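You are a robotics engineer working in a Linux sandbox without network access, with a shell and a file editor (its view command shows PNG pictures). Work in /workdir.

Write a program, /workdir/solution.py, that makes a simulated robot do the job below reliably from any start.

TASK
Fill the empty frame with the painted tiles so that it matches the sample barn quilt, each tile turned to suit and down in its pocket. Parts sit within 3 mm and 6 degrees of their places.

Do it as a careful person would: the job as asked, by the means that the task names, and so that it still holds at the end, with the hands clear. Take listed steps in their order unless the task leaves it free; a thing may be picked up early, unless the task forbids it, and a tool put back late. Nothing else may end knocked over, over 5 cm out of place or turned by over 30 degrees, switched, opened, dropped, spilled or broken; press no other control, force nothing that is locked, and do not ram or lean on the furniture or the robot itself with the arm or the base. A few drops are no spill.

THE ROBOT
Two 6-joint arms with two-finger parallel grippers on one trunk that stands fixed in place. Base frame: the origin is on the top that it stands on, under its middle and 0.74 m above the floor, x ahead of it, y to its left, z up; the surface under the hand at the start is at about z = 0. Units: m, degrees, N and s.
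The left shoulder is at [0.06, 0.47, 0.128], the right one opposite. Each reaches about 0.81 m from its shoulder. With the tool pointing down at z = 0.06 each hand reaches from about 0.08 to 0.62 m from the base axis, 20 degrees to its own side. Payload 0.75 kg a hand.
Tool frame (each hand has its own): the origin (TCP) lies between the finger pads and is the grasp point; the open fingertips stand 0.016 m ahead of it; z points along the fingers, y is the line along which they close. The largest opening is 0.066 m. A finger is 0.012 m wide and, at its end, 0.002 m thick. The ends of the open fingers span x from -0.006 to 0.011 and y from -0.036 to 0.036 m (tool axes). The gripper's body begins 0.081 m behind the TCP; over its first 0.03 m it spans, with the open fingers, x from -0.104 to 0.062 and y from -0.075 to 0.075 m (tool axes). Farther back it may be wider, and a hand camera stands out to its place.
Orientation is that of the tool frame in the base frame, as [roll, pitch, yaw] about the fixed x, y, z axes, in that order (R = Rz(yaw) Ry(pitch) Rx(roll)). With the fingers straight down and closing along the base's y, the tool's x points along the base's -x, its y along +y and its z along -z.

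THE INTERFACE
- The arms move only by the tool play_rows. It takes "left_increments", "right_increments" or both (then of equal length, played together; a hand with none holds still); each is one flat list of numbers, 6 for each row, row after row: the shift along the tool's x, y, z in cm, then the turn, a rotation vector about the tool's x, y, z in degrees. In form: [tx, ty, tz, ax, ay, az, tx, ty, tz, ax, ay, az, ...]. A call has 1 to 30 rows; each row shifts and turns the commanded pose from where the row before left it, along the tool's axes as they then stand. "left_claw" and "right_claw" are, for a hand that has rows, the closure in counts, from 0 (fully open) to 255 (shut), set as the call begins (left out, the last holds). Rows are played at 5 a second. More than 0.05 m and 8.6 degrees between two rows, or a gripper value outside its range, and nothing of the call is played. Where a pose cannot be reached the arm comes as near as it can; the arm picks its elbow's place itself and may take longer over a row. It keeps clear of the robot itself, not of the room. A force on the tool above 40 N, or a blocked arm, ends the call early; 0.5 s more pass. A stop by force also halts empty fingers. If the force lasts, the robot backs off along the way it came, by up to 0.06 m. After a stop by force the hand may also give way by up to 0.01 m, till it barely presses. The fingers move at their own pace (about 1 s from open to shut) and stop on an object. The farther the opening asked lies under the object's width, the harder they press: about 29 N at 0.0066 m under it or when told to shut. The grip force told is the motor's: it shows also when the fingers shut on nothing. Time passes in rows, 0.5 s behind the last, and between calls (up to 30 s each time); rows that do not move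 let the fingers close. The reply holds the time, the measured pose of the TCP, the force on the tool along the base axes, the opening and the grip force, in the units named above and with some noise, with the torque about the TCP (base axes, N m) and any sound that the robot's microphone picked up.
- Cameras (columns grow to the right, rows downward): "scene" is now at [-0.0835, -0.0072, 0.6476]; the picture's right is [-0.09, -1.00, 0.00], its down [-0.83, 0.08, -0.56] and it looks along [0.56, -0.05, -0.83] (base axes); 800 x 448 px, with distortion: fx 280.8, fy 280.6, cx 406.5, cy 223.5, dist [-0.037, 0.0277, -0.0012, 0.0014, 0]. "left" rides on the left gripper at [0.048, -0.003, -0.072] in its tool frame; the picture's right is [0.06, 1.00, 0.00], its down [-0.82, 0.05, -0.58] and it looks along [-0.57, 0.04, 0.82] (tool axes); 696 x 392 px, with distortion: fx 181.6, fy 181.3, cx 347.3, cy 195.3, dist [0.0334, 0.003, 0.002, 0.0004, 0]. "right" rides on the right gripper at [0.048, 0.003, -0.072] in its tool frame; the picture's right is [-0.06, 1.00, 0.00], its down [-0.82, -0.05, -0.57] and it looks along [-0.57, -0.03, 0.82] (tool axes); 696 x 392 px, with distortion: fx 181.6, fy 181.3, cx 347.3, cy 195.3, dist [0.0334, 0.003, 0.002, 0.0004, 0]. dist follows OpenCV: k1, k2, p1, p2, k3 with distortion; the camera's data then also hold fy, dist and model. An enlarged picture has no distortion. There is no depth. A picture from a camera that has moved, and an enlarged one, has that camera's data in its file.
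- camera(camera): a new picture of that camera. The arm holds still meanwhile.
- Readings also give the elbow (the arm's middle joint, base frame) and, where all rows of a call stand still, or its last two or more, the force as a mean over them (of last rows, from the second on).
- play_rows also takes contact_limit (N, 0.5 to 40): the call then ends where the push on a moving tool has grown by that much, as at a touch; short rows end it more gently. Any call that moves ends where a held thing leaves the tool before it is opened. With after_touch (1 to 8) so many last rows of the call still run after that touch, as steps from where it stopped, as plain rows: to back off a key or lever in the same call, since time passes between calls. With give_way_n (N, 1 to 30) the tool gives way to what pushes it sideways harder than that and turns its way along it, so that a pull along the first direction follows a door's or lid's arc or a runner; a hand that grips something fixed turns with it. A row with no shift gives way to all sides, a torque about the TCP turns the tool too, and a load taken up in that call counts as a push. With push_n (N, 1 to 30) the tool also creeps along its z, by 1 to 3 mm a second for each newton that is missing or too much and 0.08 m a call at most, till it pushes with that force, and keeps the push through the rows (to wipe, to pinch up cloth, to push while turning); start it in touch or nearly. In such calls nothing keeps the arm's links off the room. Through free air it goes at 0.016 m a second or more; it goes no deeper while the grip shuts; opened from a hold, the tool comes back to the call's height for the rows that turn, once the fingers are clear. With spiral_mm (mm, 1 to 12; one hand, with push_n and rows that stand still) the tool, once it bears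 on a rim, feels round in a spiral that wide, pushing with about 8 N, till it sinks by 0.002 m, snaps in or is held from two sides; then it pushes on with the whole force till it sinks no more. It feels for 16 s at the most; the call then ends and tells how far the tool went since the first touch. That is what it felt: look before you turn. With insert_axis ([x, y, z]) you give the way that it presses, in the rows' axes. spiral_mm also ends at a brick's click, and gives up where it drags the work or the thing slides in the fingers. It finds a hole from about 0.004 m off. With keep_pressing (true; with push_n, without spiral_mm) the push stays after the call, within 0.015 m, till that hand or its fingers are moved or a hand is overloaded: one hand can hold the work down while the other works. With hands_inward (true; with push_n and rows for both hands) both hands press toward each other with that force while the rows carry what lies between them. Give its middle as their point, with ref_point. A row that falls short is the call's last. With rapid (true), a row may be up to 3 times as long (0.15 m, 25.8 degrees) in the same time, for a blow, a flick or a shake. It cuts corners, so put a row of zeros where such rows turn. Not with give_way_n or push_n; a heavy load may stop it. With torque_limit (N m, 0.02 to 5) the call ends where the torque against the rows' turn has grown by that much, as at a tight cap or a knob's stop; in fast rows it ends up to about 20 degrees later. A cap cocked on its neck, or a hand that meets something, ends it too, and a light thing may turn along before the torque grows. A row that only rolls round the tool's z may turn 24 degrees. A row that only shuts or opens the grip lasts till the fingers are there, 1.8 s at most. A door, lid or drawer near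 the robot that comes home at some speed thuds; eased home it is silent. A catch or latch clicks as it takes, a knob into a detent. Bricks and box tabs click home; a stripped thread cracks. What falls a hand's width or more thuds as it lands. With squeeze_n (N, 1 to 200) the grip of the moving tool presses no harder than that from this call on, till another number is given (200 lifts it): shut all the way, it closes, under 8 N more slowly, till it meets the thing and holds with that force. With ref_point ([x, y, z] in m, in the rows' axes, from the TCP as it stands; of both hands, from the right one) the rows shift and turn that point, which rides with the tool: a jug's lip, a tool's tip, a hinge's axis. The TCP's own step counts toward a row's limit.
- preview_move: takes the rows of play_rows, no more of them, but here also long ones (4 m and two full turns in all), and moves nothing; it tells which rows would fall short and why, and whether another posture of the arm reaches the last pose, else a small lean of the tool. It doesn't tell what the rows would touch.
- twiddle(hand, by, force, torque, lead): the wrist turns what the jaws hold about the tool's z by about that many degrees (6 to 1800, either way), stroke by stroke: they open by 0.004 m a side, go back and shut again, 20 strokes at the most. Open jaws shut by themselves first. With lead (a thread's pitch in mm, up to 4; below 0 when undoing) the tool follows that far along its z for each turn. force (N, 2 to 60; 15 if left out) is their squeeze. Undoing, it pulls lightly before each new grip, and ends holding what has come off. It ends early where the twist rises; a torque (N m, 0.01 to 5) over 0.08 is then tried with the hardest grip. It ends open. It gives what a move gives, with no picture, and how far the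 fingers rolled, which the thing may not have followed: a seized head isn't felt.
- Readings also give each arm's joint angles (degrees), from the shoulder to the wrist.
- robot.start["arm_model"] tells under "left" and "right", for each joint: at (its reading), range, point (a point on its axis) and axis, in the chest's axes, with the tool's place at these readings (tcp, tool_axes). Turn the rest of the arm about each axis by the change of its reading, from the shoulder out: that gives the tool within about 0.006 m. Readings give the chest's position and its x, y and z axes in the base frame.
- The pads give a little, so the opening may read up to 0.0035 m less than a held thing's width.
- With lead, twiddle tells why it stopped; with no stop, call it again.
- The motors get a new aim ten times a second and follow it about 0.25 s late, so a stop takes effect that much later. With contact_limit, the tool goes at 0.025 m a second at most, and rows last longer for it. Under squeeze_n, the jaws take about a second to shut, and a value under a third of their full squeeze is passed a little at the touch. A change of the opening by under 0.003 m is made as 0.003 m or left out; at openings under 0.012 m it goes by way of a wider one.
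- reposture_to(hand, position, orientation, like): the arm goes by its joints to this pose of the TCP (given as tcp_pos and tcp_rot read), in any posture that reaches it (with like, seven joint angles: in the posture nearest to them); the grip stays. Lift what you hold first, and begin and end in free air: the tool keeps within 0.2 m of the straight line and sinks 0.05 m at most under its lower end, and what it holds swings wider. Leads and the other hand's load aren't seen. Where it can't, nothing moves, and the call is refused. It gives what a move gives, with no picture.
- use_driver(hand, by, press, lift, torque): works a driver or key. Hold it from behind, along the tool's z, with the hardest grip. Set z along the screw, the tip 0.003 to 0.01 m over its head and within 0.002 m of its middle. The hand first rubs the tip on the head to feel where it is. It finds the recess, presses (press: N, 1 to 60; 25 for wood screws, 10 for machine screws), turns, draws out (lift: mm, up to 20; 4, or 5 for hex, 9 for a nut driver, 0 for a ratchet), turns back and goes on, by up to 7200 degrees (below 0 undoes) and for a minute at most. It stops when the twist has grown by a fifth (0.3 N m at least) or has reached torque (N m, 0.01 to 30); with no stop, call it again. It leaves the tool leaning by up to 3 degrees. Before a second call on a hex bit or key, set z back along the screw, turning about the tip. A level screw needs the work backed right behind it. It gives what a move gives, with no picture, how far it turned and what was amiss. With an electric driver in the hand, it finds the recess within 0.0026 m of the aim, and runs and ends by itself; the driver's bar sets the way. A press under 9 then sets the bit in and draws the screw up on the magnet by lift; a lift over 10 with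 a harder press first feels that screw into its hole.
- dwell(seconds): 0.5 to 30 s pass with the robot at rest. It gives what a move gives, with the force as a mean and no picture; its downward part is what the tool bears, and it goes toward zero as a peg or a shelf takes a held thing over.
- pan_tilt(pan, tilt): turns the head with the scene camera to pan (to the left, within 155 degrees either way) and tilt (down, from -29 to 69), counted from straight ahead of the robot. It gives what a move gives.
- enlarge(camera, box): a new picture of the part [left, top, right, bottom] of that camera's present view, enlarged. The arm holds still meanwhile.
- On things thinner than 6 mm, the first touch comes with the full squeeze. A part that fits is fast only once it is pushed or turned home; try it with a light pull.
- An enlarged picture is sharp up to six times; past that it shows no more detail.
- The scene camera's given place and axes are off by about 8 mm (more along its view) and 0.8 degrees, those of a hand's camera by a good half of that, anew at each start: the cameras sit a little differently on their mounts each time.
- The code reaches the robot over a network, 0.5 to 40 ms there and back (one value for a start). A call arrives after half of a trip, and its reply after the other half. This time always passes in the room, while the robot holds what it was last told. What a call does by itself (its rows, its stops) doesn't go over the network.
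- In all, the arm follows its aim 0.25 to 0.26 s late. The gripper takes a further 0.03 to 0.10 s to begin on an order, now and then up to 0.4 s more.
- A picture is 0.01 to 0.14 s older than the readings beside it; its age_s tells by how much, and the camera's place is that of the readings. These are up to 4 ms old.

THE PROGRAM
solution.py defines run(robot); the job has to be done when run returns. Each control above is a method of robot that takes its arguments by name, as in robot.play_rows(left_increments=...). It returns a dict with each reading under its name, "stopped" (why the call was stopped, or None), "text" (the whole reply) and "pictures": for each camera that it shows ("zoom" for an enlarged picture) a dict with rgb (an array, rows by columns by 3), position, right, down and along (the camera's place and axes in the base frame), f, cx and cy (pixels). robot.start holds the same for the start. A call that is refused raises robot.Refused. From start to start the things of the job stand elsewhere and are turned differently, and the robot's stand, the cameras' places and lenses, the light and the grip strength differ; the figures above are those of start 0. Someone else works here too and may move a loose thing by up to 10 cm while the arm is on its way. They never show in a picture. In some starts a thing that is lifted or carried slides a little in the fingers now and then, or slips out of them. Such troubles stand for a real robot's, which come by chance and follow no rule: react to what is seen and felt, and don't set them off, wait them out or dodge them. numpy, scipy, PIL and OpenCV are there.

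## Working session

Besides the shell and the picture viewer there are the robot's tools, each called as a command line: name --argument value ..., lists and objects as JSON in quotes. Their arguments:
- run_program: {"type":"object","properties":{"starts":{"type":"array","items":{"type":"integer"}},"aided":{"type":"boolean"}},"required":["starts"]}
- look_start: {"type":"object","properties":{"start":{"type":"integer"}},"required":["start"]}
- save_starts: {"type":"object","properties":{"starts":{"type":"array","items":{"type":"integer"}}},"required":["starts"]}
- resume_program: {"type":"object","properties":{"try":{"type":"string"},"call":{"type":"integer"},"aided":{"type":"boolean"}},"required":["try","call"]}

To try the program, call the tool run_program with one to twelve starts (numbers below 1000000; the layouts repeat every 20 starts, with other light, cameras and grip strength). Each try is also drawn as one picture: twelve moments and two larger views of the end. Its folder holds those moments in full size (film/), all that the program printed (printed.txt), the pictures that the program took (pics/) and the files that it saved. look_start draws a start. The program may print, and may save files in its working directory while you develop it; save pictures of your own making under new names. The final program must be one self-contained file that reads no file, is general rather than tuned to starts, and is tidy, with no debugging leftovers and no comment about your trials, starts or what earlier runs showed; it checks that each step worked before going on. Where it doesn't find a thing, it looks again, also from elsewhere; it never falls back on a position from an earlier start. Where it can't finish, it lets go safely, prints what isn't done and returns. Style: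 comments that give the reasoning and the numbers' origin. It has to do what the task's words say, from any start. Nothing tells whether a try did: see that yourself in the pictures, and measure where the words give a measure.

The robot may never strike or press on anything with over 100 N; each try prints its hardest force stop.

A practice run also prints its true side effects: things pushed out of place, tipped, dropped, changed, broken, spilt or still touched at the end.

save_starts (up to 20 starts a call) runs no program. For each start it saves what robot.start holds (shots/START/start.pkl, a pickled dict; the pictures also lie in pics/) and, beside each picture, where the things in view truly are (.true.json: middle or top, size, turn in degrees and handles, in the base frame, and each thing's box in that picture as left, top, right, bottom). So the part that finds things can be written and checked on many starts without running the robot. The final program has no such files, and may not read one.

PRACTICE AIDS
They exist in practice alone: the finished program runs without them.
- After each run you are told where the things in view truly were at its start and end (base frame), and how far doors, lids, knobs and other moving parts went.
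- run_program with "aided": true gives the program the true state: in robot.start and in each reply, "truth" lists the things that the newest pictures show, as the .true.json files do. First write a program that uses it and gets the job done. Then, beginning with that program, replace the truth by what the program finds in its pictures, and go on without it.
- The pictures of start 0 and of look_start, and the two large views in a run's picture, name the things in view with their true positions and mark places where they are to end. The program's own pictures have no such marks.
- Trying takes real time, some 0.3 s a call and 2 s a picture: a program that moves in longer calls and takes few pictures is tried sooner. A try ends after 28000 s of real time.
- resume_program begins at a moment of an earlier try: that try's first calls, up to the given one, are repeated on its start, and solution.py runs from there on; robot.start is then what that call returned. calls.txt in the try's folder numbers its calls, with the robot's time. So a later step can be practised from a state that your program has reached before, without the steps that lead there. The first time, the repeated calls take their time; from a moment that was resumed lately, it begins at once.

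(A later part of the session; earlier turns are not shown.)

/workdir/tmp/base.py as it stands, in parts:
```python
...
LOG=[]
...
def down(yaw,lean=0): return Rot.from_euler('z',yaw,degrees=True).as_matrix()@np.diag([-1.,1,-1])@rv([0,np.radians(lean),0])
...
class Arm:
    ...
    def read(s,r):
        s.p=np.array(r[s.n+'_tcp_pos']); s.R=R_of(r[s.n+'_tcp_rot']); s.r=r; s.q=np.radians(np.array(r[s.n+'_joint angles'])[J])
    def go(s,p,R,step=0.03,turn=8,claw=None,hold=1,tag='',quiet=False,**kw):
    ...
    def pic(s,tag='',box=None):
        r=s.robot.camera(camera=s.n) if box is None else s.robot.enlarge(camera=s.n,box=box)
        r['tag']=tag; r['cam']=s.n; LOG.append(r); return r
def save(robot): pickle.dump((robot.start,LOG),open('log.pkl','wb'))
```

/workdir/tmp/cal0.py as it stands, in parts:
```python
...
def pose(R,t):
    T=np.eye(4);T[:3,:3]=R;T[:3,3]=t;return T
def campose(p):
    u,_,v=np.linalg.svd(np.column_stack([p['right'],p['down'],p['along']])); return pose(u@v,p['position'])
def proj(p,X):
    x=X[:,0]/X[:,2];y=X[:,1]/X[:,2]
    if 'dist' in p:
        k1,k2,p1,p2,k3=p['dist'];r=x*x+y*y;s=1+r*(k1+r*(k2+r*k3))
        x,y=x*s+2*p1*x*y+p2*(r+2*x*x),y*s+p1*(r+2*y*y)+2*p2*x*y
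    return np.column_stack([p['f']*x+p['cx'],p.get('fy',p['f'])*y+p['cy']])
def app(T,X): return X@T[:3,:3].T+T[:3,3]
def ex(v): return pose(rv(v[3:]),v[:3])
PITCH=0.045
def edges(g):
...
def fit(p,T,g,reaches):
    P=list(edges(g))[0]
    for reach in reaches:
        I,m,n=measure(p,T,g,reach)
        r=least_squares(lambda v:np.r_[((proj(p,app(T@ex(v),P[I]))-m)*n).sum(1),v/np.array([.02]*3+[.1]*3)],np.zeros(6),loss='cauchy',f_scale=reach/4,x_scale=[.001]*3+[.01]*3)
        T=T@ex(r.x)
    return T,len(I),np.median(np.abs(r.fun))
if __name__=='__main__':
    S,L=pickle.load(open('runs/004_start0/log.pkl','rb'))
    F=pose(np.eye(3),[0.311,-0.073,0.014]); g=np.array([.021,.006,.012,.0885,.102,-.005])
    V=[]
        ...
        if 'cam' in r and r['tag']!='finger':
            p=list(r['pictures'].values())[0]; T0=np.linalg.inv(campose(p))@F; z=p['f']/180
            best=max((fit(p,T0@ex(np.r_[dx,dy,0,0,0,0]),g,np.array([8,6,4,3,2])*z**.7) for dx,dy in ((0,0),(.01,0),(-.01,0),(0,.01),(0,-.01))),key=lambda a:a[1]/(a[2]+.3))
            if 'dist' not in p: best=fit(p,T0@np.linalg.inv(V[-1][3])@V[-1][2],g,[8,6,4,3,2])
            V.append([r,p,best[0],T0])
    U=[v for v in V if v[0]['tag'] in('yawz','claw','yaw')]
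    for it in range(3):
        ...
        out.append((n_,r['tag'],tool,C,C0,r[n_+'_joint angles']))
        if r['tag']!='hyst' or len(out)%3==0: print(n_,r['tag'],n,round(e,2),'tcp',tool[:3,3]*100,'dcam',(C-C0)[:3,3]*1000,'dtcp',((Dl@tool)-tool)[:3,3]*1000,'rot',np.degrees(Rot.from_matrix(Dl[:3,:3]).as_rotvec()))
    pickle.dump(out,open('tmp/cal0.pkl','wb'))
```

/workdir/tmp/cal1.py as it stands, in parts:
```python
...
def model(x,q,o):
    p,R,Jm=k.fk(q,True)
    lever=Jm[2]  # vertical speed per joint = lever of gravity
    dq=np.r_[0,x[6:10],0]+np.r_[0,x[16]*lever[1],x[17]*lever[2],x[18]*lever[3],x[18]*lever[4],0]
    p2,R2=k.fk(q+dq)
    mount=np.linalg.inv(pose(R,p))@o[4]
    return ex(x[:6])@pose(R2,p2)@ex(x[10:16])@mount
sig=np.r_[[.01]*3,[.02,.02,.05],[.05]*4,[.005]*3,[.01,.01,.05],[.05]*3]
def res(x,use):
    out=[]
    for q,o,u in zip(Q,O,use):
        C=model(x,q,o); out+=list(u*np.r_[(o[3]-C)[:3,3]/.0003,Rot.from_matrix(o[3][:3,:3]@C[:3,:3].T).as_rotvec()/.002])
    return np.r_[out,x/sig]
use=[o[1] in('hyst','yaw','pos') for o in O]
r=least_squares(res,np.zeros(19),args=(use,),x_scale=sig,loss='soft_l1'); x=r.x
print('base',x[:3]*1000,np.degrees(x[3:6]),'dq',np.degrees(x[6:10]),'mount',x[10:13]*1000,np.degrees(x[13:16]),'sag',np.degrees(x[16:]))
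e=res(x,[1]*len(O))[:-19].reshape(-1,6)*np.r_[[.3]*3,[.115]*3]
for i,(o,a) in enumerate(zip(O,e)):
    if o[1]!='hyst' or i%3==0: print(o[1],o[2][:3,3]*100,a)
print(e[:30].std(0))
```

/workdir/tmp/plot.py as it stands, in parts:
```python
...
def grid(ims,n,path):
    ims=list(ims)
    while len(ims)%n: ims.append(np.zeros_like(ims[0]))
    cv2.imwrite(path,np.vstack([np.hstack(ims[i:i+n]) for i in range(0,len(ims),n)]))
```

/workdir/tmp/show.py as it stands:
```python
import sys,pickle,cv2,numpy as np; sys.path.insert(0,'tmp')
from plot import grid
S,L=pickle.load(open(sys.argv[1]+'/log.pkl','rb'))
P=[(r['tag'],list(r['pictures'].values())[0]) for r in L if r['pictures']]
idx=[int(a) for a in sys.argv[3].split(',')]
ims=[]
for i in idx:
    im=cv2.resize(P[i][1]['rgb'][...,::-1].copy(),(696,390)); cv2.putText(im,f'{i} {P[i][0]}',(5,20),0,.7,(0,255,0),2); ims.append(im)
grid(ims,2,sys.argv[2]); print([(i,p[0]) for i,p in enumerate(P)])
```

View /workdir/tmp/a.png

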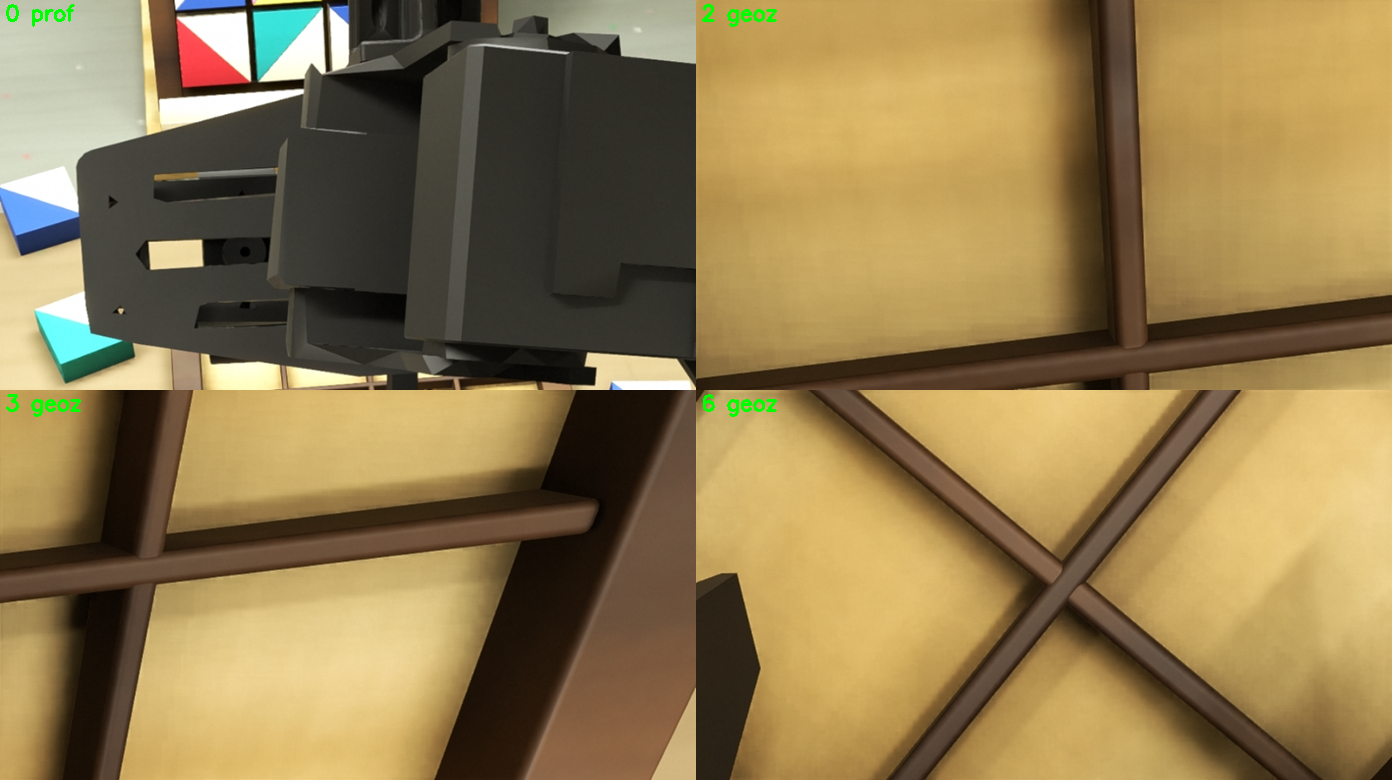

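View /workdir/tmp/b.png

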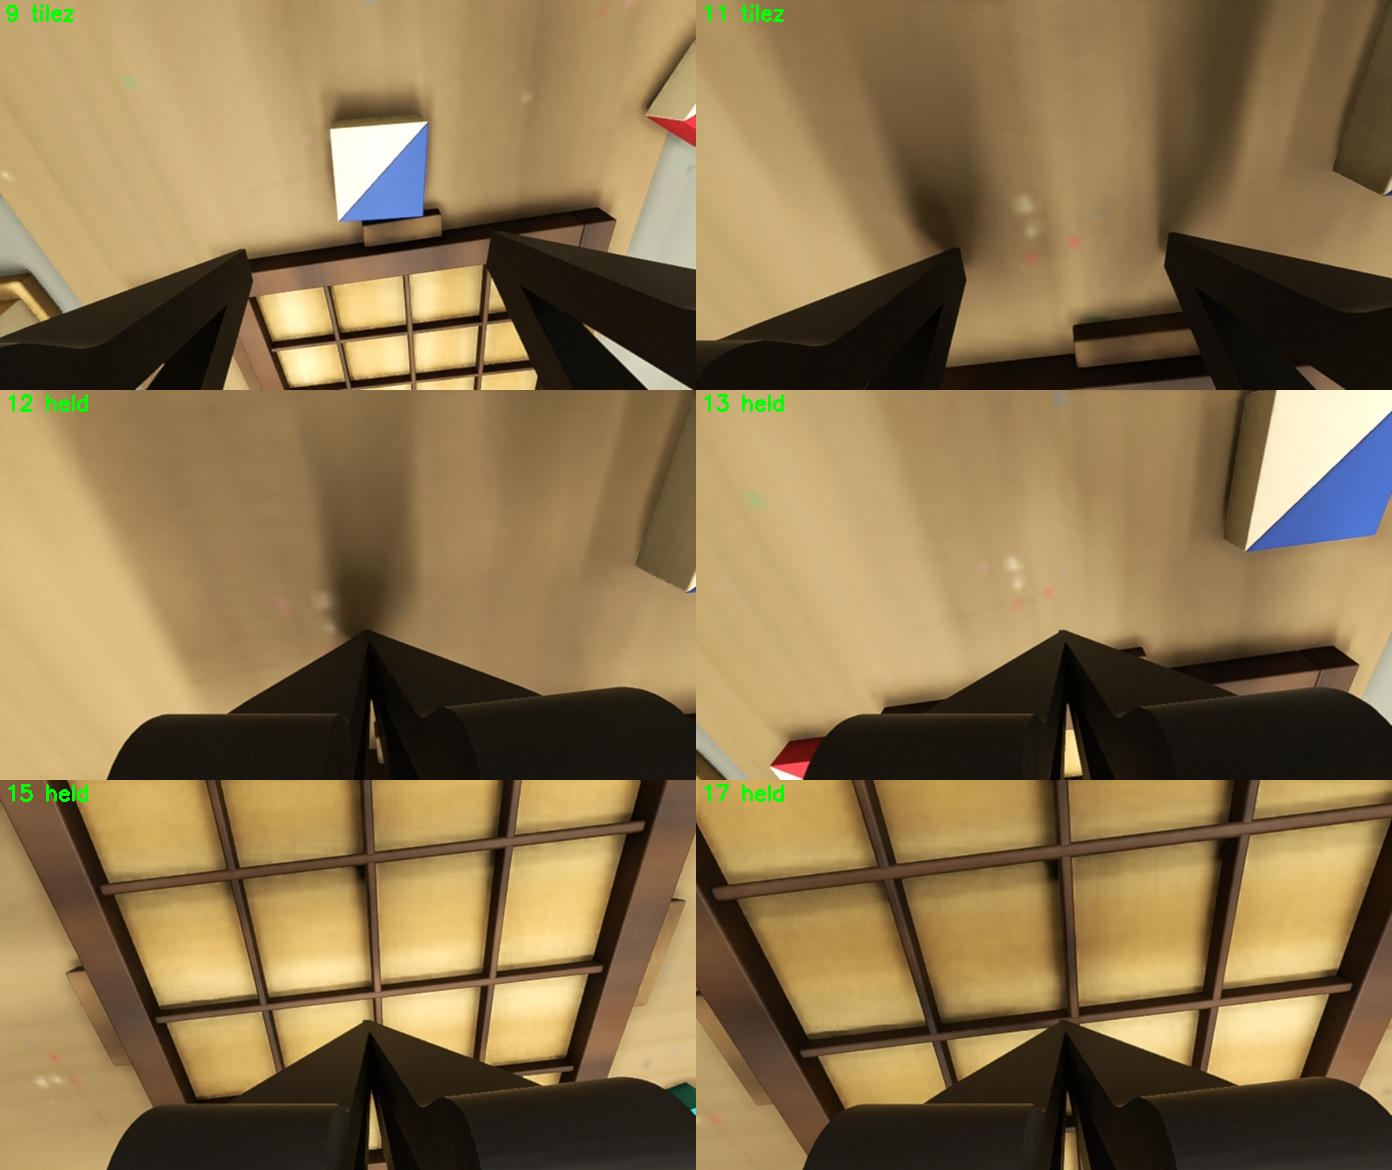

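```bash
cd /workdir; python3 - <<'E'
s=open('tmp/cal0.py').read()
s=s.replace("PITCH=0.045","PITCH=0.044").replace("g=np.array([.021,.006,.012,.0885,.102,-.005])","g=np.array([.0205,.0063,.01,.0865,.1013,-.005])")
s=s.replace("    V=[]\n","    V=[]; L=L+[r for r in pickle.load(open('runs/006_start0/log.pkl','rb'))[1] if 'cmd' in r or r['tag'] in('geo','geoz')]\n")
s=s.replace("in('yawz','claw','yaw')","in('yawz','yaw','geo','geoz') and abs(v[0]['right_joint angles'][6]+121)>3")
s=s.replace("        if r['tag']!='hyst' or len(out)%3==0: print","        if r['tag'] in('claw','geo','geoz'): print")
s=s.replace("if 'dist' not in p: best=fit(p,T0@np.linalg.inv(V[-1][3])@V[-1][2],g,[8,6,4,3,2])","if 'dist' not in p: W=[v for v in V if 'dist' in v[1]][-1] if r['tag']!='claw' else [v for v in V if v[0]['tag']=='yaw'][0]; best=fit(p,T0@np.linalg.inv(W[3])@W[2],g,[8,6,4,3,2])")
open('tmp/cal0.py','w').write(s)
s=open('tmp/cal1.py').read()
s=s.replace("C=model(x,q,o); out+=list(u*np.r_[(o[3]-C)[:3,3]/.0003","C=model(x,q,o); out+=list(u*np.r_[((o[3][:3,3]-[.311,-.073,.014])*(1+x[19])+[.311,-.073,.014]-C[:3,3])/.0003").replace("[.05]*3]\n","[.05]*3,.05]\n").replace("zeros(19)","zeros(20)").replace(":-19]",":-20]").replace("np.degrees(x[16:]))","np.degrees(x[16:19]),'pitch',44*(1+x[19]))").replace("if o[1]!='hyst' or i%3==0","if o[1] not in('hyst','yawz')").replace("'pos')","'pos','geo')")
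open('tmp/cal1.py','w').write(s)
E
python3 tmp/cal0.py; python3 tmp/cal1.py
```

```text
[ 20.5    6.35   9.77  86.14 101.29  -5.  ] -0.027685052257963975 0.10385756535370332
[ 20.5    6.36   9.76  86.14 101.29  -5.  ] -0.027214368290076976 0.10500140190317114
[ 20.5    6.37   9.79  86.14 101.28  -5.  ] -0.02728552667783884 0.10377216095764367
right claw 119 0.1 tcp [30.91 -8.03 13.09] dcam [-11.65  -1.96   5.03] dtcp [-11.81   0.36   4.83] rot [ 3.07  0.04 -1.91]
right claw 85 0.08 tcp [31.03 -7.94 13.34] dcam [-11.87  -3.03   4.81] dtcp [-12.04  -0.3    4.61] rot [ 3.34  0.08 -1.81]
right claw 70 0.07 tcp [30.99 -7.97 13.5 ] dcam [-11.24  -2.13   5.04] dtcp [-11.59   0.24   4.74] rot [ 3.11  0.22 -1.91]
right claw 118 0.08 tcp [31.   -7.93 13.57] dcam [-11.94  -1.99   4.77] dtcp [-12.11   0.34   4.59] rot [ 3.07  0.08 -1.9 ]
right geo 193 0.09 tcp [34.32 -8.87  5.24] dcam [-11.4    0.81   4.86] dtcp [-11.23   2.87   4.94] rot [ 3.09 -0.17 -2.15]
right geoz 15 0.01 tcp [34.32 -8.87  5.24] dcam [-11.29   0.84   5.09] dtcp [-11.34   2.71   5.02] rot [ 2.97  0.01 -2.21]
right geoz 18 0.02 tcp [34.32 -8.87  5.24] dcam [-10.4   -0.36   3.35] dtcp [-10.74   2.68   3.11] rot [ 3.79  0.26 -2.03]
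right geoz 115 0.11 tcp [34.32 -8.87  5.24] dcam [-11.32   0.63   4.74] dtcp [-11.29   2.7    4.73] rot [ 3.11 -0.05 -2.16]
right geo 214 0.15 tcp [ 36.96 -12.91   4.78] dcam [-10.44  -0.12   5.7 ] dtcp [-10.13   2.41   5.28] rot [ 2.11 -0.75 -2.95]
right geoz 26 0.03 tcp [ 36.96 -12.91   4.78] dcam [-9.01 -2.26  2.63] dtcp [-9.79  1.7   1.85] rot [ 3.06  0.02 -2.96]
right geoz 135 0.16 tcp [ 36.96 -12.91   4.78] dcam [-10.68  -0.2    5.7 ] dtcp [-10.37   2.4    5.27] rot [ 2.16 -0.74 -2.97]
base [-10.64   3.24   1.09] [ 0.25  0.13 -0.54] dq [ 0.26 -0.13  1.4  -2.2 ] mount [ 0.71 -5.26 -6.33] [-0.36 -0.15  1.06] sag [ 0.26 -0.49  0.52] pitch 44.07279136356441
yaw [31.01 -8.07  7.96] [-0.23 -0.02  0.07  0.   -0.    0.01]
yaw [31.1  -8.06  8.34] [-0.29 -0.05 -0.04  0.03 -0.09 -0.01]
yaw [31.08 -8.04  8.34] [ 0.11 -0.03 -0.02 -0.01  0.01 -0.02]
yaw [30.98 -8.04  8.44] [ 0.04 -0.1   0.1   0.03  0.01 -0.01]
yaw [30.95 -8.02  8.51] [-0.11 -0.23  0.14  0.04 -0.04  0.02]
yaw [31.03 -7.95  8.55] [-0.57 -0.01 -0.11 -0.05 -0.16  0.04]
yaw [31.04 -7.94  8.56] [-0.11  0.1   0.08 -0.03 -0.06 -0.03]
claw [30.91 -8.03 13.09] [-0.22 -3.03  0.12  0.02  0.01 -0.03]
claw [31.03 -7.94 13.34] [-0.39 -3.99 -0.11  0.28  0.03  0.05]
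claw [30.99 -7.97 13.5 ] [ 0.25 -3.09  0.14  0.05  0.17 -0.04]
claw [31.   -7.93 13.57] [-0.46 -2.93 -0.12  0.01  0.03 -0.04]
pos [24.72 -2.29  9.08] [ 0.26  0.08 -0.2  -0.1   0.04  0.02]
pos [38.09 -2.07  9.32] [ 0.   -0.11 -0.15 -0.11  0.24 -0.04]
pos [ 38.09 -14.75   8.33] [ 0.35 -0.33 -0.43  0.14 -0.05 -0.06]
pos [ 25.05 -14.85   8.68] [ 0.41 -0.31 -0.46  0.16 -0.02  0.05]
pos [ 24.91 -14.94  19.24] [ 1.52  2.31  1.45 -0.49  0.35 -0.  ]
pos [ 30.01 -29.62  11.8 ] [-0.11  0.3  -0.12 -0.02 -0.2  -0.05]
pos [ 29.9  -20.09   8.15] [ 0.1  -0.19 -0.92  0.18 -0.2  -0.  ]
geo [34.32 -8.87  5.24] [ 0.04 -0.06  0.1   0.06  0.01  0.  ]
geoz [34.32 -8.87  5.24] [ 0.15 -0.03  0.33 -0.05  0.2  -0.05]
geoz [34.32 -8.87  5.24] [ 1.04 -1.23 -1.41  0.77  0.42  0.14]
geoz [34.32 -8.87  5.24] [ 0.12 -0.24 -0.02  0.08  0.13 -0.  ]
geo [ 36.96 -12.91   4.78] [ 0.27 -0.01 -0.01  0.08  0.07  0.08]
geoz [ 36.96 -12.91   4.78] [ 1.7  -2.15 -3.08  1.06  0.81  0.09]
geoz [ 36.96 -12.91   4.78] [ 0.03 -0.09 -0.01  0.13  0.07  0.06]
[0.15 0.13 0.12 0.04 0.02 0.02]
```

```bash
cd /workdir; cat > tmp/ov.py <<'E'
import sys; sys.path.insert(0,'tmp')
from cal0 import *
from plot import grid
S,L=pickle.load(open('runs/004_start0/log.pkl','rb'))
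O=pickle.load(open('tmp/cal0.pkl','rb'))
Rr=[r for r in L if 'cam' in r and r['tag']!='finger']
F=pose(np.eye(3),[0.311,-0.073,0.014]); g=np.array([.0205,.00637,.0098,.08614,.1013,-.005])
ims=[]
for r,o in zip(Rr,O):
    if r['tag']=='claw' and len(ims)<2:
        p=r['pictures']['zoom']; T=np.linalg.inv(o[3])@F
        P,D,Oo,K=edges(g); eye=np.linalg.inv(T)[:3,3]; ok=(((eye-P)*Oo).sum(1)>0)==(K==0)
        im=p['rgb'][...,::-1].copy()
        for u in proj(p,app(T,P[ok])): cv2.circle(im,(int(u[0]*16),int(u[1]*16)),24,(255,0,0),-1,cv2.LINE_AA,4)
        ims.append(im); print(r['tag'],o[2][:3,3],p['position'])
grid(ims,2,'tmp/a.png')
E
python3 tmp/ov.py
```

```text
claw [ 0.31 -0.08  0.13] [ 0.26 -0.08  0.2 ]
claw [ 0.31 -0.08  0.13] [ 0.26 -0.08  0.21]
```

View /workdir/tmp/a.png

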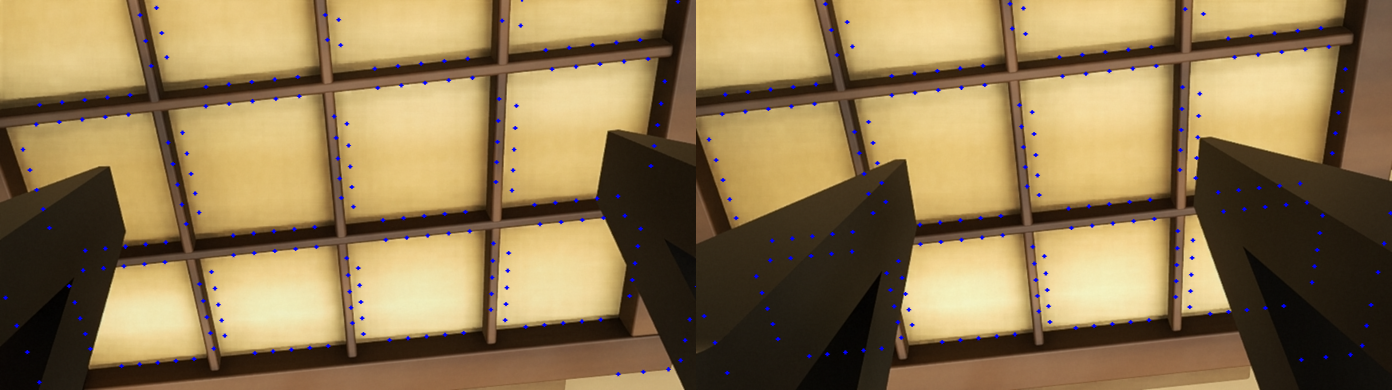

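```bash
cd /workdir; cat tmp/base.py > solution.py; cat >> solution.py <<'E'
import time
def run(robot):
    t0=time.time()
    L=Arm(robot,'left');A=Arm(robot,'right')
    L.go([0.27,0.42,0.26],down(0),quiet=True); A.go([0.27,-0.42,0.26],down(0),quiet=True)
    robot.pan_tilt(pan=0,tilt=54)
    r=robot.camera(camera='scene'); r['tag']='scene'; LOG.append(r); s=r['pictures']['scene']
    def box(P):
        v=np.array(P)-s['position']; u=s['cx']+s['f']*(v@s['right'])/(v@s['along']); w=s['cy']+s['f']*(v@s['down'])/(v@s['along'])
        return [int(max(0,u.min())),int(max(0,w.min())),int(min(800,u.max())),int(min(448,w.max()))]
    for tag,(x0,x1,y0,y1,z1) in dict(L=(.1,.62,-.04,.56,.03),R=(.1,.62,-.56,.04,.03),F=(.16,.46,-.2,.2,.03),S=(.52,.72,-.2,.2,.25)).items():
        r=robot.enlarge(camera='scene',box=box([(x,y,z) for x in (x0,x1) for y in (y0,y1) for z in (0,z1)])); r['tag']=tag; LOG.append(r)
    t1=time.time()
    for a in (L,A):
        y=0.2 if a is L else -0.2
        a.go([0.3,y,0.2],down(0),quiet=True); a.pic('tips',[255,105,445,212])
        a.go([0.3,y*0.1,0.13],down(0),quiet=True,claw=46); a.pic('cal',[0,0,696,392]); a.pic('cal',[150,20,545,242])
        a.go([0.33,y*1.3,0.09],down(30),quiet=True);  a.pic('tiles',[150,20,545,242])
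        a.go([0.27,y*2.1,0.26],down(0),quiet=True)
    print('real',t1-t0,time.time()-t1)
    save(robot)
E
```

```text
(no output)
```

run_program --starts '[0,3,7,9,10,13,16,17]'

```text
start 0: the program ran to its end; ended at 26 s after 24 calls; force stops 0; side effects: none; picture: runs/007_start0/film.png
truly, at the start (base frame, m): pink and yellow tile middle [0.281, 0.244, 0.018], turned -145.0 degrees; pink and yellow tile middle [0.524, 0.286, 0.015], turned 60.0 degrees; pink and yellow tile middle [0.493, -0.071, 0.018], turned 133.0 degrees; pink and yellow tile middle [0.22, 0.109, 0.018], turned 107.0 degrees; teal and cream tile middle [0.367, 0.231, 0.018], turned -87.0 degrees; teal and cream tile middle [0.412, 0.072, 0.018], turned -69.0 degrees; teal and cream tile middle [0.213, -0.309, 0.018], turned 128.0 degrees; teal and cream tile middle [0.363, -0.338, 0.018], turned -42.0 degrees; blue and cream tile middle [0.519, -0.325, 0.016], turned 172.0 degrees; blue and cream tile middle [0.502, 0.095, 0.018], turned -73.0 degrees; blue and cream tile middle [0.326, -0.215, 0.018], turned -95.0 degrees; blue and cream tile middle [0.295, 0.127, 0.018], turned -24.0 degrees; red and cream tile middle [0.45, 0.331, 0.017], turned -163.0 degrees; red and cream tile middle [0.479, -0.425, 0.018], turned -176.0 degrees; red and cream tile middle [0.181, -0.225, 0.015], turned -119.0 degrees; red and cream tile middle [0.454, -0.144, 0.018], turned 0.0 degrees
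truly, at the end (base frame, m): pink and yellow tile middle [0.281, 0.244, 0.018], turned -145.0 degrees; pink and yellow tile middle [0.524, 0.286, 0.015], turned 60.0 degrees; pink and yellow tile middle [0.493, -0.071, 0.018], turned 133.0 degrees; pink and yellow tile middle [0.22, 0.109, 0.018], turned 107.0 degrees; teal and cream tile middle [0.367, 0.231, 0.018], turned -87.0 degrees; teal and cream tile middle [0.412, 0.072, 0.018], turned -69.0 degrees; teal and cream tile middle [0.213, -0.309, 0.018], turned 128.0 degrees; teal and cream tile middle [0.363, -0.338, 0.018], turned -42.0 degrees; blue and cream tile middle [0.519, -0.325, 0.016], turned 172.0 degrees; blue and cream tile middle [0.502, 0.095, 0.018], turned -73.0 degrees; blue and cream tile middle [0.326, -0.215, 0.018], turned -95.0 degrees; blue and cream tile middle [0.295, 0.127, 0.018], turned -24.0 degrees; red and cream tile middle [0.45, 0.331, 0.017], turned -163.0 degrees; red and cream tile middle [0.479, -0.425, 0.018], turned -176.0 degrees; red and cream tile middle [0.181, -0.225, 0.015], turned -119.0 degrees; red and cream tile middle [0.454, -0.144, 0.018], turned 0.0 degrees
real 25.771849632263184 55.8358941078186

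start 3: the program ran to its end; ended at 27 s after 24 calls; force stops 0; side effects: none; picture: runs/007_start3/film.png
truly, at the start (base frame, m): pink and yellow tile middle [0.443, 0.206, 0.018], turned -78.0 degrees; pink and yellow tile middle [0.498, -0.006, 0.018], turned 15.0 degrees; pink and yellow tile middle [0.468, -0.194, 0.018], turned 167.0 degrees; pink and yellow tile middle [0.377, 0.183, 0.018], turned 172.0 degrees; teal and cream tile middle [0.353, 0.341, 0.015], turned 36.0 degrees; teal and cream tile middle [0.27, 0.169, 0.018], turned -162.0 degrees; teal and cream tile middle [0.196, -0.299, 0.018], turned -51.0 degrees; teal and cream tile middle [0.37, -0.307, 0.018], turned 13.0 degrees; blue and cream tile middle [0.375, -0.231, 0.018], turned -96.0 degrees; blue and cream tile middle [0.177, 0.173, 0.014], turned 99.0 degrees; blue and cream tile middle [0.5, -0.462, 0.018], turned 152.0 degrees; blue and cream tile middle [0.31, 0.065, 0.018], turned 96.0 degrees; red and cream tile middle [0.426, 0.333, 0.016], turned -118.0 degrees; red and cream tile middle [0.309, -0.218, 0.018], turned 135.0 degrees; red and cream tile middle [0.516, -0.274, 0.017], turned 157.0 degrees; red and cream tile middle [0.511, -0.358, 0.018], turned 42.0 degrees
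truly, at the end (base frame, m): pink and yellow tile middle [0.443, 0.206, 0.018], turned -78.0 degrees; pink and yellow tile middle [0.498, -0.006, 0.018], turned 15.0 degrees; pink and yellow tile middle [0.468, -0.194, 0.018], turned 167.0 degrees; pink and yellow tile middle [0.377, 0.183, 0.018], turned 172.0 degrees; teal and cream tile middle [0.353, 0.341, 0.015], turned 36.0 degrees; teal and cream tile middle [0.27, 0.169, 0.018], turned -162.0 degrees; teal and cream tile middle [0.196, -0.299, 0.018], turned -51.0 degrees; teal and cream tile middle [0.37, -0.307, 0.018], turned 13.0 degrees; blue and cream tile middle [0.375, -0.231, 0.018], turned -96.0 degrees; blue and cream tile middle [0.177, 0.173, 0.014], turned 99.0 degrees; blue and cream tile middle [0.5, -0.462, 0.018], turned 152.0 degrees; blue and cream tile middle [0.31, 0.065, 0.018], turned 96.0 degrees; red and cream tile middle [0.426, 0.333, 0.016], turned -118.0 degrees; red and cream tile middle [0.309, -0.218, 0.018], turned 135.0 degrees; red and cream tile middle [0.516, -0.274, 0.017], turned 157.0 degrees; red and cream tile middle [0.511, -0.358, 0.018], turned 42.0 degrees
real 25.089686632156372 54.00250554084778

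start 7: the program ran to its end; ended at 26 s after 24 calls; force stops 0; side effects: none; picture: runs/007_start7/film.png
truly, at the start (base frame, m): pink and yellow tile middle [0.354, 0.178, 0.018], turned -130.0 degrees; pink and yellow tile middle [0.499, 0.297, 0.018], turned 33.0 degrees; pink and yellow tile middle [0.372, -0.317, 0.018], turned 115.0 degrees; pink and yellow tile middle [0.296, 0.316, 0.018], turned -162.0 degrees; teal and cream tile middle [0.444, 0.082, 0.018], turned 116.0 degrees; teal and cream tile middle [0.482, -0.036, 0.018], turned 70.0 degrees; teal and cream tile middle [0.262, -0.434, 0.018], turned 4.0 degrees; teal and cream tile middle [0.434, -0.225, 0.018], turned -92.0 degrees; blue and cream tile middle [0.331, -0.405, 0.018], turned 87.0 degrees; blue and cream tile middle [0.225, 0.272, 0.018], turned 123.0 degrees; blue and cream tile middle [0.207, -0.221, 0.018], turned 122.0 degrees; blue and cream tile middle [0.416, 0.281, 0.018], turned 143.0 degrees; red and cream tile middle [0.494, -0.195, 0.018], turned -165.0 degrees; red and cream tile middle [0.457, -0.449, 0.018], turned -26.0 degrees; red and cream tile middle [0.204, -0.388, 0.018], turned 76.0 degrees; red and cream tile middle [0.48, -0.327, 0.018], turned -85.0 degrees
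truly, at the end (base frame, m): pink and yellow tile middle [0.354, 0.178, 0.018], turned -130.0 degrees; pink and yellow tile middle [0.499, 0.297, 0.018], turned 33.0 degrees; pink and yellow tile middle [0.372, -0.317, 0.018], turned 115.0 degrees; pink and yellow tile middle [0.296, 0.316, 0.018], turned -162.0 degrees; teal and cream tile middle [0.444, 0.082, 0.018], turned 116.0 degrees; teal and cream tile middle [0.482, -0.036, 0.018], turned 70.0 degrees; teal and cream tile middle [0.262, -0.434, 0.018], turned 4.0 degrees; teal and cream tile middle [0.434, -0.225, 0.018], turned -92.0 degrees; blue and cream tile middle [0.331, -0.405, 0.018], turned 87.0 degrees; blue and cream tile middle [0.225, 0.272, 0.018], turned 123.0 degrees; blue and cream tile middle [0.207, -0.221, 0.018], turned 122.0 degrees; blue and cream tile middle [0.416, 0.281, 0.018], turned 143.0 degrees; red and cream tile middle [0.494, -0.195, 0.018], turned -165.0 degrees; red and cream tile middle [0.457, -0.449, 0.018], turned -26.0 degrees; red and cream tile middle [0.204, -0.388, 0.018], turned 76.0 degrees; red and cream tile middle [0.48, -0.327, 0.018], turned -85.0 degrees
real 24.595874786376953 55.24367880821228

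start 9: the program ran to its end; ended at 26 s after 24 calls; force stops 0; side effects: none; picture: runs/007_start9/film.png
truly, at the start (base frame, m): pink and yellow tile middle [0.501, 0.154, 0.018], turned -52.0 degrees; pink and yellow tile middle [0.479, 0.019, 0.018], turned -17.0 degrees; pink and yellow tile middle [0.415, -0.217, 0.018], turned -58.0 degrees; pink and yellow tile middle [0.313, 0.331, 0.017], turned -129.0 degrees; teal and cream tile middle [0.213, 0.12, 0.018], turned -118.0 degrees; teal and cream tile middle [0.507, 0.25, 0.018], turned -149.0 degrees; teal and cream tile middle [0.219, -0.37, 0.018], turned -95.0 degrees; teal and cream tile middle [0.509, -0.42, 0.018], turned 155.0 degrees; blue and cream tile middle [0.419, -0.44, 0.018], turned -17.0 degrees; blue and cream tile middle [0.316, 0.088, 0.018], turned 12.0 degrees; blue and cream tile middle [0.225, -0.243, 0.018], turned 24.0 degrees; blue and cream tile middle [0.182, 0.187, 0.015], turned -88.0 degrees; red and cream tile middle [0.239, 0.282, 0.018], turned -136.0 degrees; red and cream tile middle [0.3, -0.388, 0.018], turned 109.0 degrees; red and cream tile middle [0.423, -0.312, 0.018], turned -118.0 degrees; red and cream tile middle [0.49, -0.304, 0.018], turned 7.0 degrees
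truly, at the end (base frame, m): pink and yellow tile middle [0.501, 0.154, 0.018], turned -52.0 degrees; pink and yellow tile middle [0.479, 0.019, 0.018], turned -17.0 degrees; pink and yellow tile middle [0.415, -0.217, 0.018], turned -58.0 degrees; pink and yellow tile middle [0.313, 0.331, 0.017], turned -129.0 degrees; teal and cream tile middle [0.213, 0.12, 0.018], turned -118.0 degrees; teal and cream tile middle [0.507, 0.25, 0.018], turned -149.0 degrees; teal and cream tile middle [0.219, -0.37, 0.018], turned -95.0 degrees; teal and cream tile middle [0.509, -0.42, 0.018], turned 155.0 degrees; blue and cream tile middle [0.419, -0.44, 0.018], turned -17.0 degrees; blue and cream tile middle [0.316, 0.088, 0.018], turned 12.0 degrees; blue and cream tile middle [0.225, -0.243, 0.018], turned 24.0 degrees; blue and cream tile middle [0.182, 0.187, 0.015], turned -88.0 degrees; red and cream tile middle [0.239, 0.282, 0.018], turned -136.0 degrees; red and cream tile middle [0.3, -0.388, 0.018], turned 109.0 degrees; red and cream tile middle [0.423, -0.312, 0.018], turned -118.0 degrees; red and cream tile middle [0.49, -0.304, 0.018], turned 7.0 degrees
real 25.81185555458069 50.821335554122925

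start 10: the program ran to its end; ended at 26 s after 24 calls; force stops 0; side effects: none; picture: runs/007_start10/film.png
truly, at the start (base frame, m): pink and yellow tile middle [0.286, 0.28, 0.018], turned 71.0 degrees; pink and yellow tile middle [0.318, 0.397, 0.018], turned 80.0 degrees; pink and yellow tile middle [0.267, -0.357, 0.018], turned -59.0 degrees; pink and yellow tile middle [0.473, 0.285, 0.018], turned 62.0 degrees; teal and cream tile middle [0.461, -0.076, 0.018], turned -128.0 degrees; teal and cream tile middle [0.395, 0.301, 0.018], turned -177.0 degrees; teal and cream tile middle [0.478, -0.347, 0.018], turned 116.0 degrees; teal and cream tile middle [0.178, -0.228, 0.015], turned -122.0 degrees; blue and cream tile middle [0.479, 0.066, 0.018], turned -85.0 degrees; blue and cream tile middle [0.246, 0.358, 0.018], turned -3.0 degrees; blue and cream tile middle [0.471, -0.166, 0.018], turned 168.0 degrees; blue and cream tile middle [0.447, 0.42, 0.018], turned -171.0 degrees; red and cream tile middle [0.272, 0.166, 0.018], turned -174.0 degrees; red and cream tile middle [0.366, -0.328, 0.018], turned -124.0 degrees; red and cream tile middle [0.387, -0.118, 0.018], turned -162.0 degrees; red and cream tile middle [0.391, -0.218, 0.018], turned 102.0 degrees
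truly, at the end (base frame, m): pink and yellow tile middle [0.286, 0.28, 0.018], turned 71.0 degrees; pink and yellow tile middle [0.318, 0.397, 0.018], turned 80.0 degrees; pink and yellow tile middle [0.267, -0.357, 0.018], turned -59.0 degrees; pink and yellow tile middle [0.473, 0.285, 0.018], turned 62.0 degrees; teal and cream tile middle [0.461, -0.076, 0.018], turned -128.0 degrees; teal and cream tile middle [0.395, 0.301, 0.018], turned -177.0 degrees; teal and cream tile middle [0.478, -0.347, 0.018], turned 116.0 degrees; teal and cream tile middle [0.178, -0.228, 0.015], turned -122.0 degrees; blue and cream tile middle [0.479, 0.066, 0.018], turned -85.0 degrees; blue and cream tile middle [0.246, 0.358, 0.018], turned -3.0 degrees; blue and cream tile middle [0.471, -0.166, 0.018], turned 168.0 degrees; blue and cream tile middle [0.447, 0.42, 0.018], turned -171.0 degrees; red and cream tile middle [0.272, 0.166, 0.018], turned -174.0 degrees; red and cream tile middle [0.366, -0.328, 0.018], turned -124.0 degrees; red and cream tile middle [0.387, -0.118, 0.018], turned -162.0 degrees; red and cream tile middle [0.391, -0.218, 0.018], turned 102.0 degrees
real 26.24885845184326 49.11424160003662

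start 13: the program ran to its end; ended at 26 s after 24 calls; force stops 0; side effects: none; picture: runs/007_start13/film.png
truly, at the start (base frame, m): pink and yellow tile middle [0.363, 0.348, 0.018], turned 172.0 degrees; pink and yellow tile middle [0.182, 0.379, 0.015], turned 153.0 degrees; pink and yellow tile middle [0.345, -0.296, 0.018], turned -19.0 degrees; pink and yellow tile middle [0.508, 0.223, 0.018], turned -148.0 degrees; teal and cream tile middle [0.438, 0.207, 0.018], turned 158.0 degrees; teal and cream tile middle [0.46, 0.337, 0.018], turned -56.0 degrees; teal and cream tile middle [0.282, -0.218, 0.018], turned 88.0 degrees; teal and cream tile middle [0.506, -0.302, 0.018], turned 130.0 degrees; blue and cream tile middle [0.203, -0.258, 0.018], turned -147.0 degrees; blue and cream tile middle [0.178, 0.187, 0.015], turned 129.0 degrees; blue and cream tile middle [0.48, -0.034, 0.018], turned -111.0 degrees; blue and cream tile middle [0.251, 0.113, 0.018], turned 92.0 degrees; red and cream tile middle [0.479, 0.048, 0.018], turned -9.0 degrees; red and cream tile middle [0.351, -0.188, 0.018], turned 7.0 degrees; red and cream tile middle [0.28, -0.424, 0.018], turned -114.0 degrees; red and cream tile middle [0.229, -0.341, 0.018], turned -94.0 degrees
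truly, at the end (base frame, m): pink and yellow tile middle [0.363, 0.348, 0.018], turned 172.0 degrees; pink and yellow tile middle [0.182, 0.379, 0.015], turned 153.0 degrees; pink and yellow tile middle [0.345, -0.296, 0.018], turned -19.0 degrees; pink and yellow tile middle [0.508, 0.223, 0.018], turned -148.0 degrees; teal and cream tile middle [0.438, 0.207, 0.018], turned 158.0 degrees; teal and cream tile middle [0.46, 0.337, 0.018], turned -56.0 degrees; teal and cream tile middle [0.282, -0.218, 0.018], turned 88.0 degrees; teal and cream tile middle [0.506, -0.302, 0.018], turned 130.0 degrees; blue and cream tile middle [0.203, -0.258, 0.018], turned -147.0 degrees; blue and cream tile middle [0.178, 0.187, 0.015], turned 129.0 degrees; blue and cream tile middle [0.48, -0.034, 0.018], turned -111.0 degrees; blue and cream tile middle [0.251, 0.113, 0.018], turned 92.0 degrees; red and cream tile middle [0.479, 0.048, 0.018], turned -9.0 degrees; red and cream tile middle [0.351, -0.188, 0.018], turned 7.0 degrees; red and cream tile middle [0.28, -0.424, 0.018], turned -114.0 degrees; red and cream tile middle [0.229, -0.341, 0.018], turned -94.0 degrees
real 25.977967739105225 56.412309885025024

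start 16: the program ran to its end; ended at 26 s after 24 calls; force stops 0; side effects: none; picture: runs/007_start16/film.png
truly, at the start (base frame, m): pink and yellow tile middle [0.408, 0.387, 0.015], turned -138.0 degrees; pink and yellow tile middle [0.358, 0.2, 0.018], turned -98.0 degrees; pink and yellow tile middle [0.477, -0.029, 0.018], turned -5.0 degrees; pink and yellow tile middle [0.52, 0.201, 0.016], turned -123.0 degrees; teal and cream tile middle [0.179, 0.177, 0.015], turned -9.0 degrees; teal and cream tile middle [0.483, 0.36, 0.018], turned 67.0 degrees; teal and cream tile middle [0.355, -0.328, 0.018], turned 60.0 degrees; teal and cream tile middle [0.186, -0.279, 0.016], turned -171.0 degrees; blue and cream tile middle [0.492, -0.438, 0.015], turned -147.0 degrees; blue and cream tile middle [0.178, 0.265, 0.015], turned -140.0 degrees; blue and cream tile middle [0.337, -0.422, 0.018], turned 48.0 degrees; blue and cream tile middle [0.341, 0.28, 0.018], turned -176.0 degrees; red and cream tile middle [0.432, 0.201, 0.018], turned 113.0 degrees; red and cream tile middle [0.419, -0.437, 0.015], turned -161.0 degrees; red and cream tile middle [0.467, -0.258, 0.018], turned -101.0 degrees; red and cream tile middle [0.261, -0.358, 0.018], turned 178.0 degrees
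truly, at the end (base frame, m): pink and yellow tile middle [0.408, 0.387, 0.015], turned -138.0 degrees; pink and yellow tile middle [0.358, 0.2, 0.018], turned -98.0 degrees; pink and yellow tile middle [0.477, -0.029, 0.018], turned -5.0 degrees; pink and yellow tile middle [0.52, 0.201, 0.016], turned -123.0 degrees; teal and cream tile middle [0.179, 0.177, 0.015], turned -9.0 degrees; teal and cream tile middle [0.483, 0.36, 0.018], turned 67.0 degrees; teal and cream tile middle [0.355, -0.328, 0.018], turned 60.0 degrees; teal and cream tile middle [0.186, -0.279, 0.016], turned -171.0 degrees; blue and cream tile middle [0.492, -0.438, 0.015], turned -147.0 degrees; blue and cream tile middle [0.178, 0.265, 0.015], turned -140.0 degrees; blue and cream tile middle [0.337, -0.422, 0.018], turned 48.0 degrees; blue and cream tile middle [0.341, 0.28, 0.018], turned -176.0 degrees; red and cream tile middle [0.432, 0.201, 0.018], turned 113.0 degrees; red and cream tile middle [0.419, -0.437, 0.015], turned -161.0 degrees; red and cream tile middle [0.467, -0.258, 0.018], turned -101.0 degrees; red and cream tile middle [0.261, -0.358, 0.018], turned 178.0 degrees
real 25.812823057174683 55.49191093444824

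start 17: the program ran to its end; ended at 26 s after 24 calls; force stops 0; side effects: none; picture: runs/007_start17/film.png
truly, at the start (base frame, m): pink and yellow tile middle [0.52, 0.234, 0.016], turned 0.0 degrees; pink and yellow tile middle [0.207, 0.064, 0.018], turned 176.0 degrees; pink and yellow tile middle [0.508, -0.357, 0.018], turned -133.0 degrees; pink and yellow tile middle [0.184, 0.187, 0.016], turned 56.0 degrees; teal and cream tile middle [0.377, 0.334, 0.016], turned -40.0 degrees; teal and cream tile middle [0.336, 0.1, 0.018], turned -90.0 degrees; teal and cream tile middle [0.278, -0.404, 0.018], turned 114.0 degrees; teal and cream tile middle [0.364, -0.352, 0.018], turned -11.0 degrees; blue and cream tile middle [0.487, -0.115, 0.018], turned -86.0 degrees; blue and cream tile middle [0.415, 0.257, 0.018], turned -67.0 degrees; blue and cream tile middle [0.202, -0.225, 0.018], turned -141.0 degrees; blue and cream tile middle [0.46, 0.014, 0.018], turned 145.0 degrees; red and cream tile middle [0.266, 0.232, 0.018], turned 163.0 degrees; red and cream tile middle [0.473, -0.186, 0.018], turned -151.0 degrees; red and cream tile middle [0.516, -0.284, 0.017], turned -74.0 degrees; red and cream tile middle [0.379, -0.214, 0.018], turned -98.0 degrees
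truly, at the end (base frame, m): pink and yellow tile middle [0.52, 0.234, 0.016], turned 0.0 degrees; pink and yellow tile middle [0.207, 0.064, 0.018], turned 176.0 degrees; pink and yellow tile middle [0.508, -0.357, 0.018], turned -133.0 degrees; pink and yellow tile middle [0.184, 0.187, 0.016], turned 56.0 degrees; teal and cream tile middle [0.377, 0.334, 0.016], turned -40.0 degrees; teal and cream tile middle [0.336, 0.1, 0.018], turned -90.0 degrees; teal and cream tile middle [0.278, -0.404, 0.018], turned 114.0 degrees; teal and cream tile middle [0.364, -0.352, 0.018], turned -11.0 degrees; blue and cream tile middle [0.487, -0.115, 0.018], turned -86.0 degrees; blue and cream tile middle [0.415, 0.257, 0.018], turned -67.0 degrees; blue and cream tile middle [0.202, -0.225, 0.018], turned -141.0 degrees; blue and cream tile middle [0.46, 0.014, 0.018], turned 145.0 degrees; red and cream tile middle [0.266, 0.232, 0.018], turned 163.0 degrees; red and cream tile middle [0.473, -0.186, 0.018], turned -151.0 degrees; red and cream tile middle [0.516, -0.284, 0.017], turned -74.0 degrees; red and cream tile middle [0.379, -0.214, 0.018], turned -98.0 degrees
real 26.10591459274292 50.79307961463928
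```

```bash
cd /workdir; ls runs; python3 tmp/show.py $(ls -d runs/*_start16 | tail -1) tmp/a.png 1,2,3,4,5,6
```

```text
002_start1
003_start0
004_start0
005_start0
006_start0
007_start0
007_start10
007_start13
007_start16
007_start17
007_start3
007_start7
007_start9
[(0, 'scene'), (1, 'L'), (2, 'R'), (3, 'F'), (4, 'S'), (5, 'tips'), (6, 'cal'), (7, 'cal'), (8, 'tiles'), (9, 'tips'), (10, 'cal'), (11, 'cal'), (12, 'tiles')]
```

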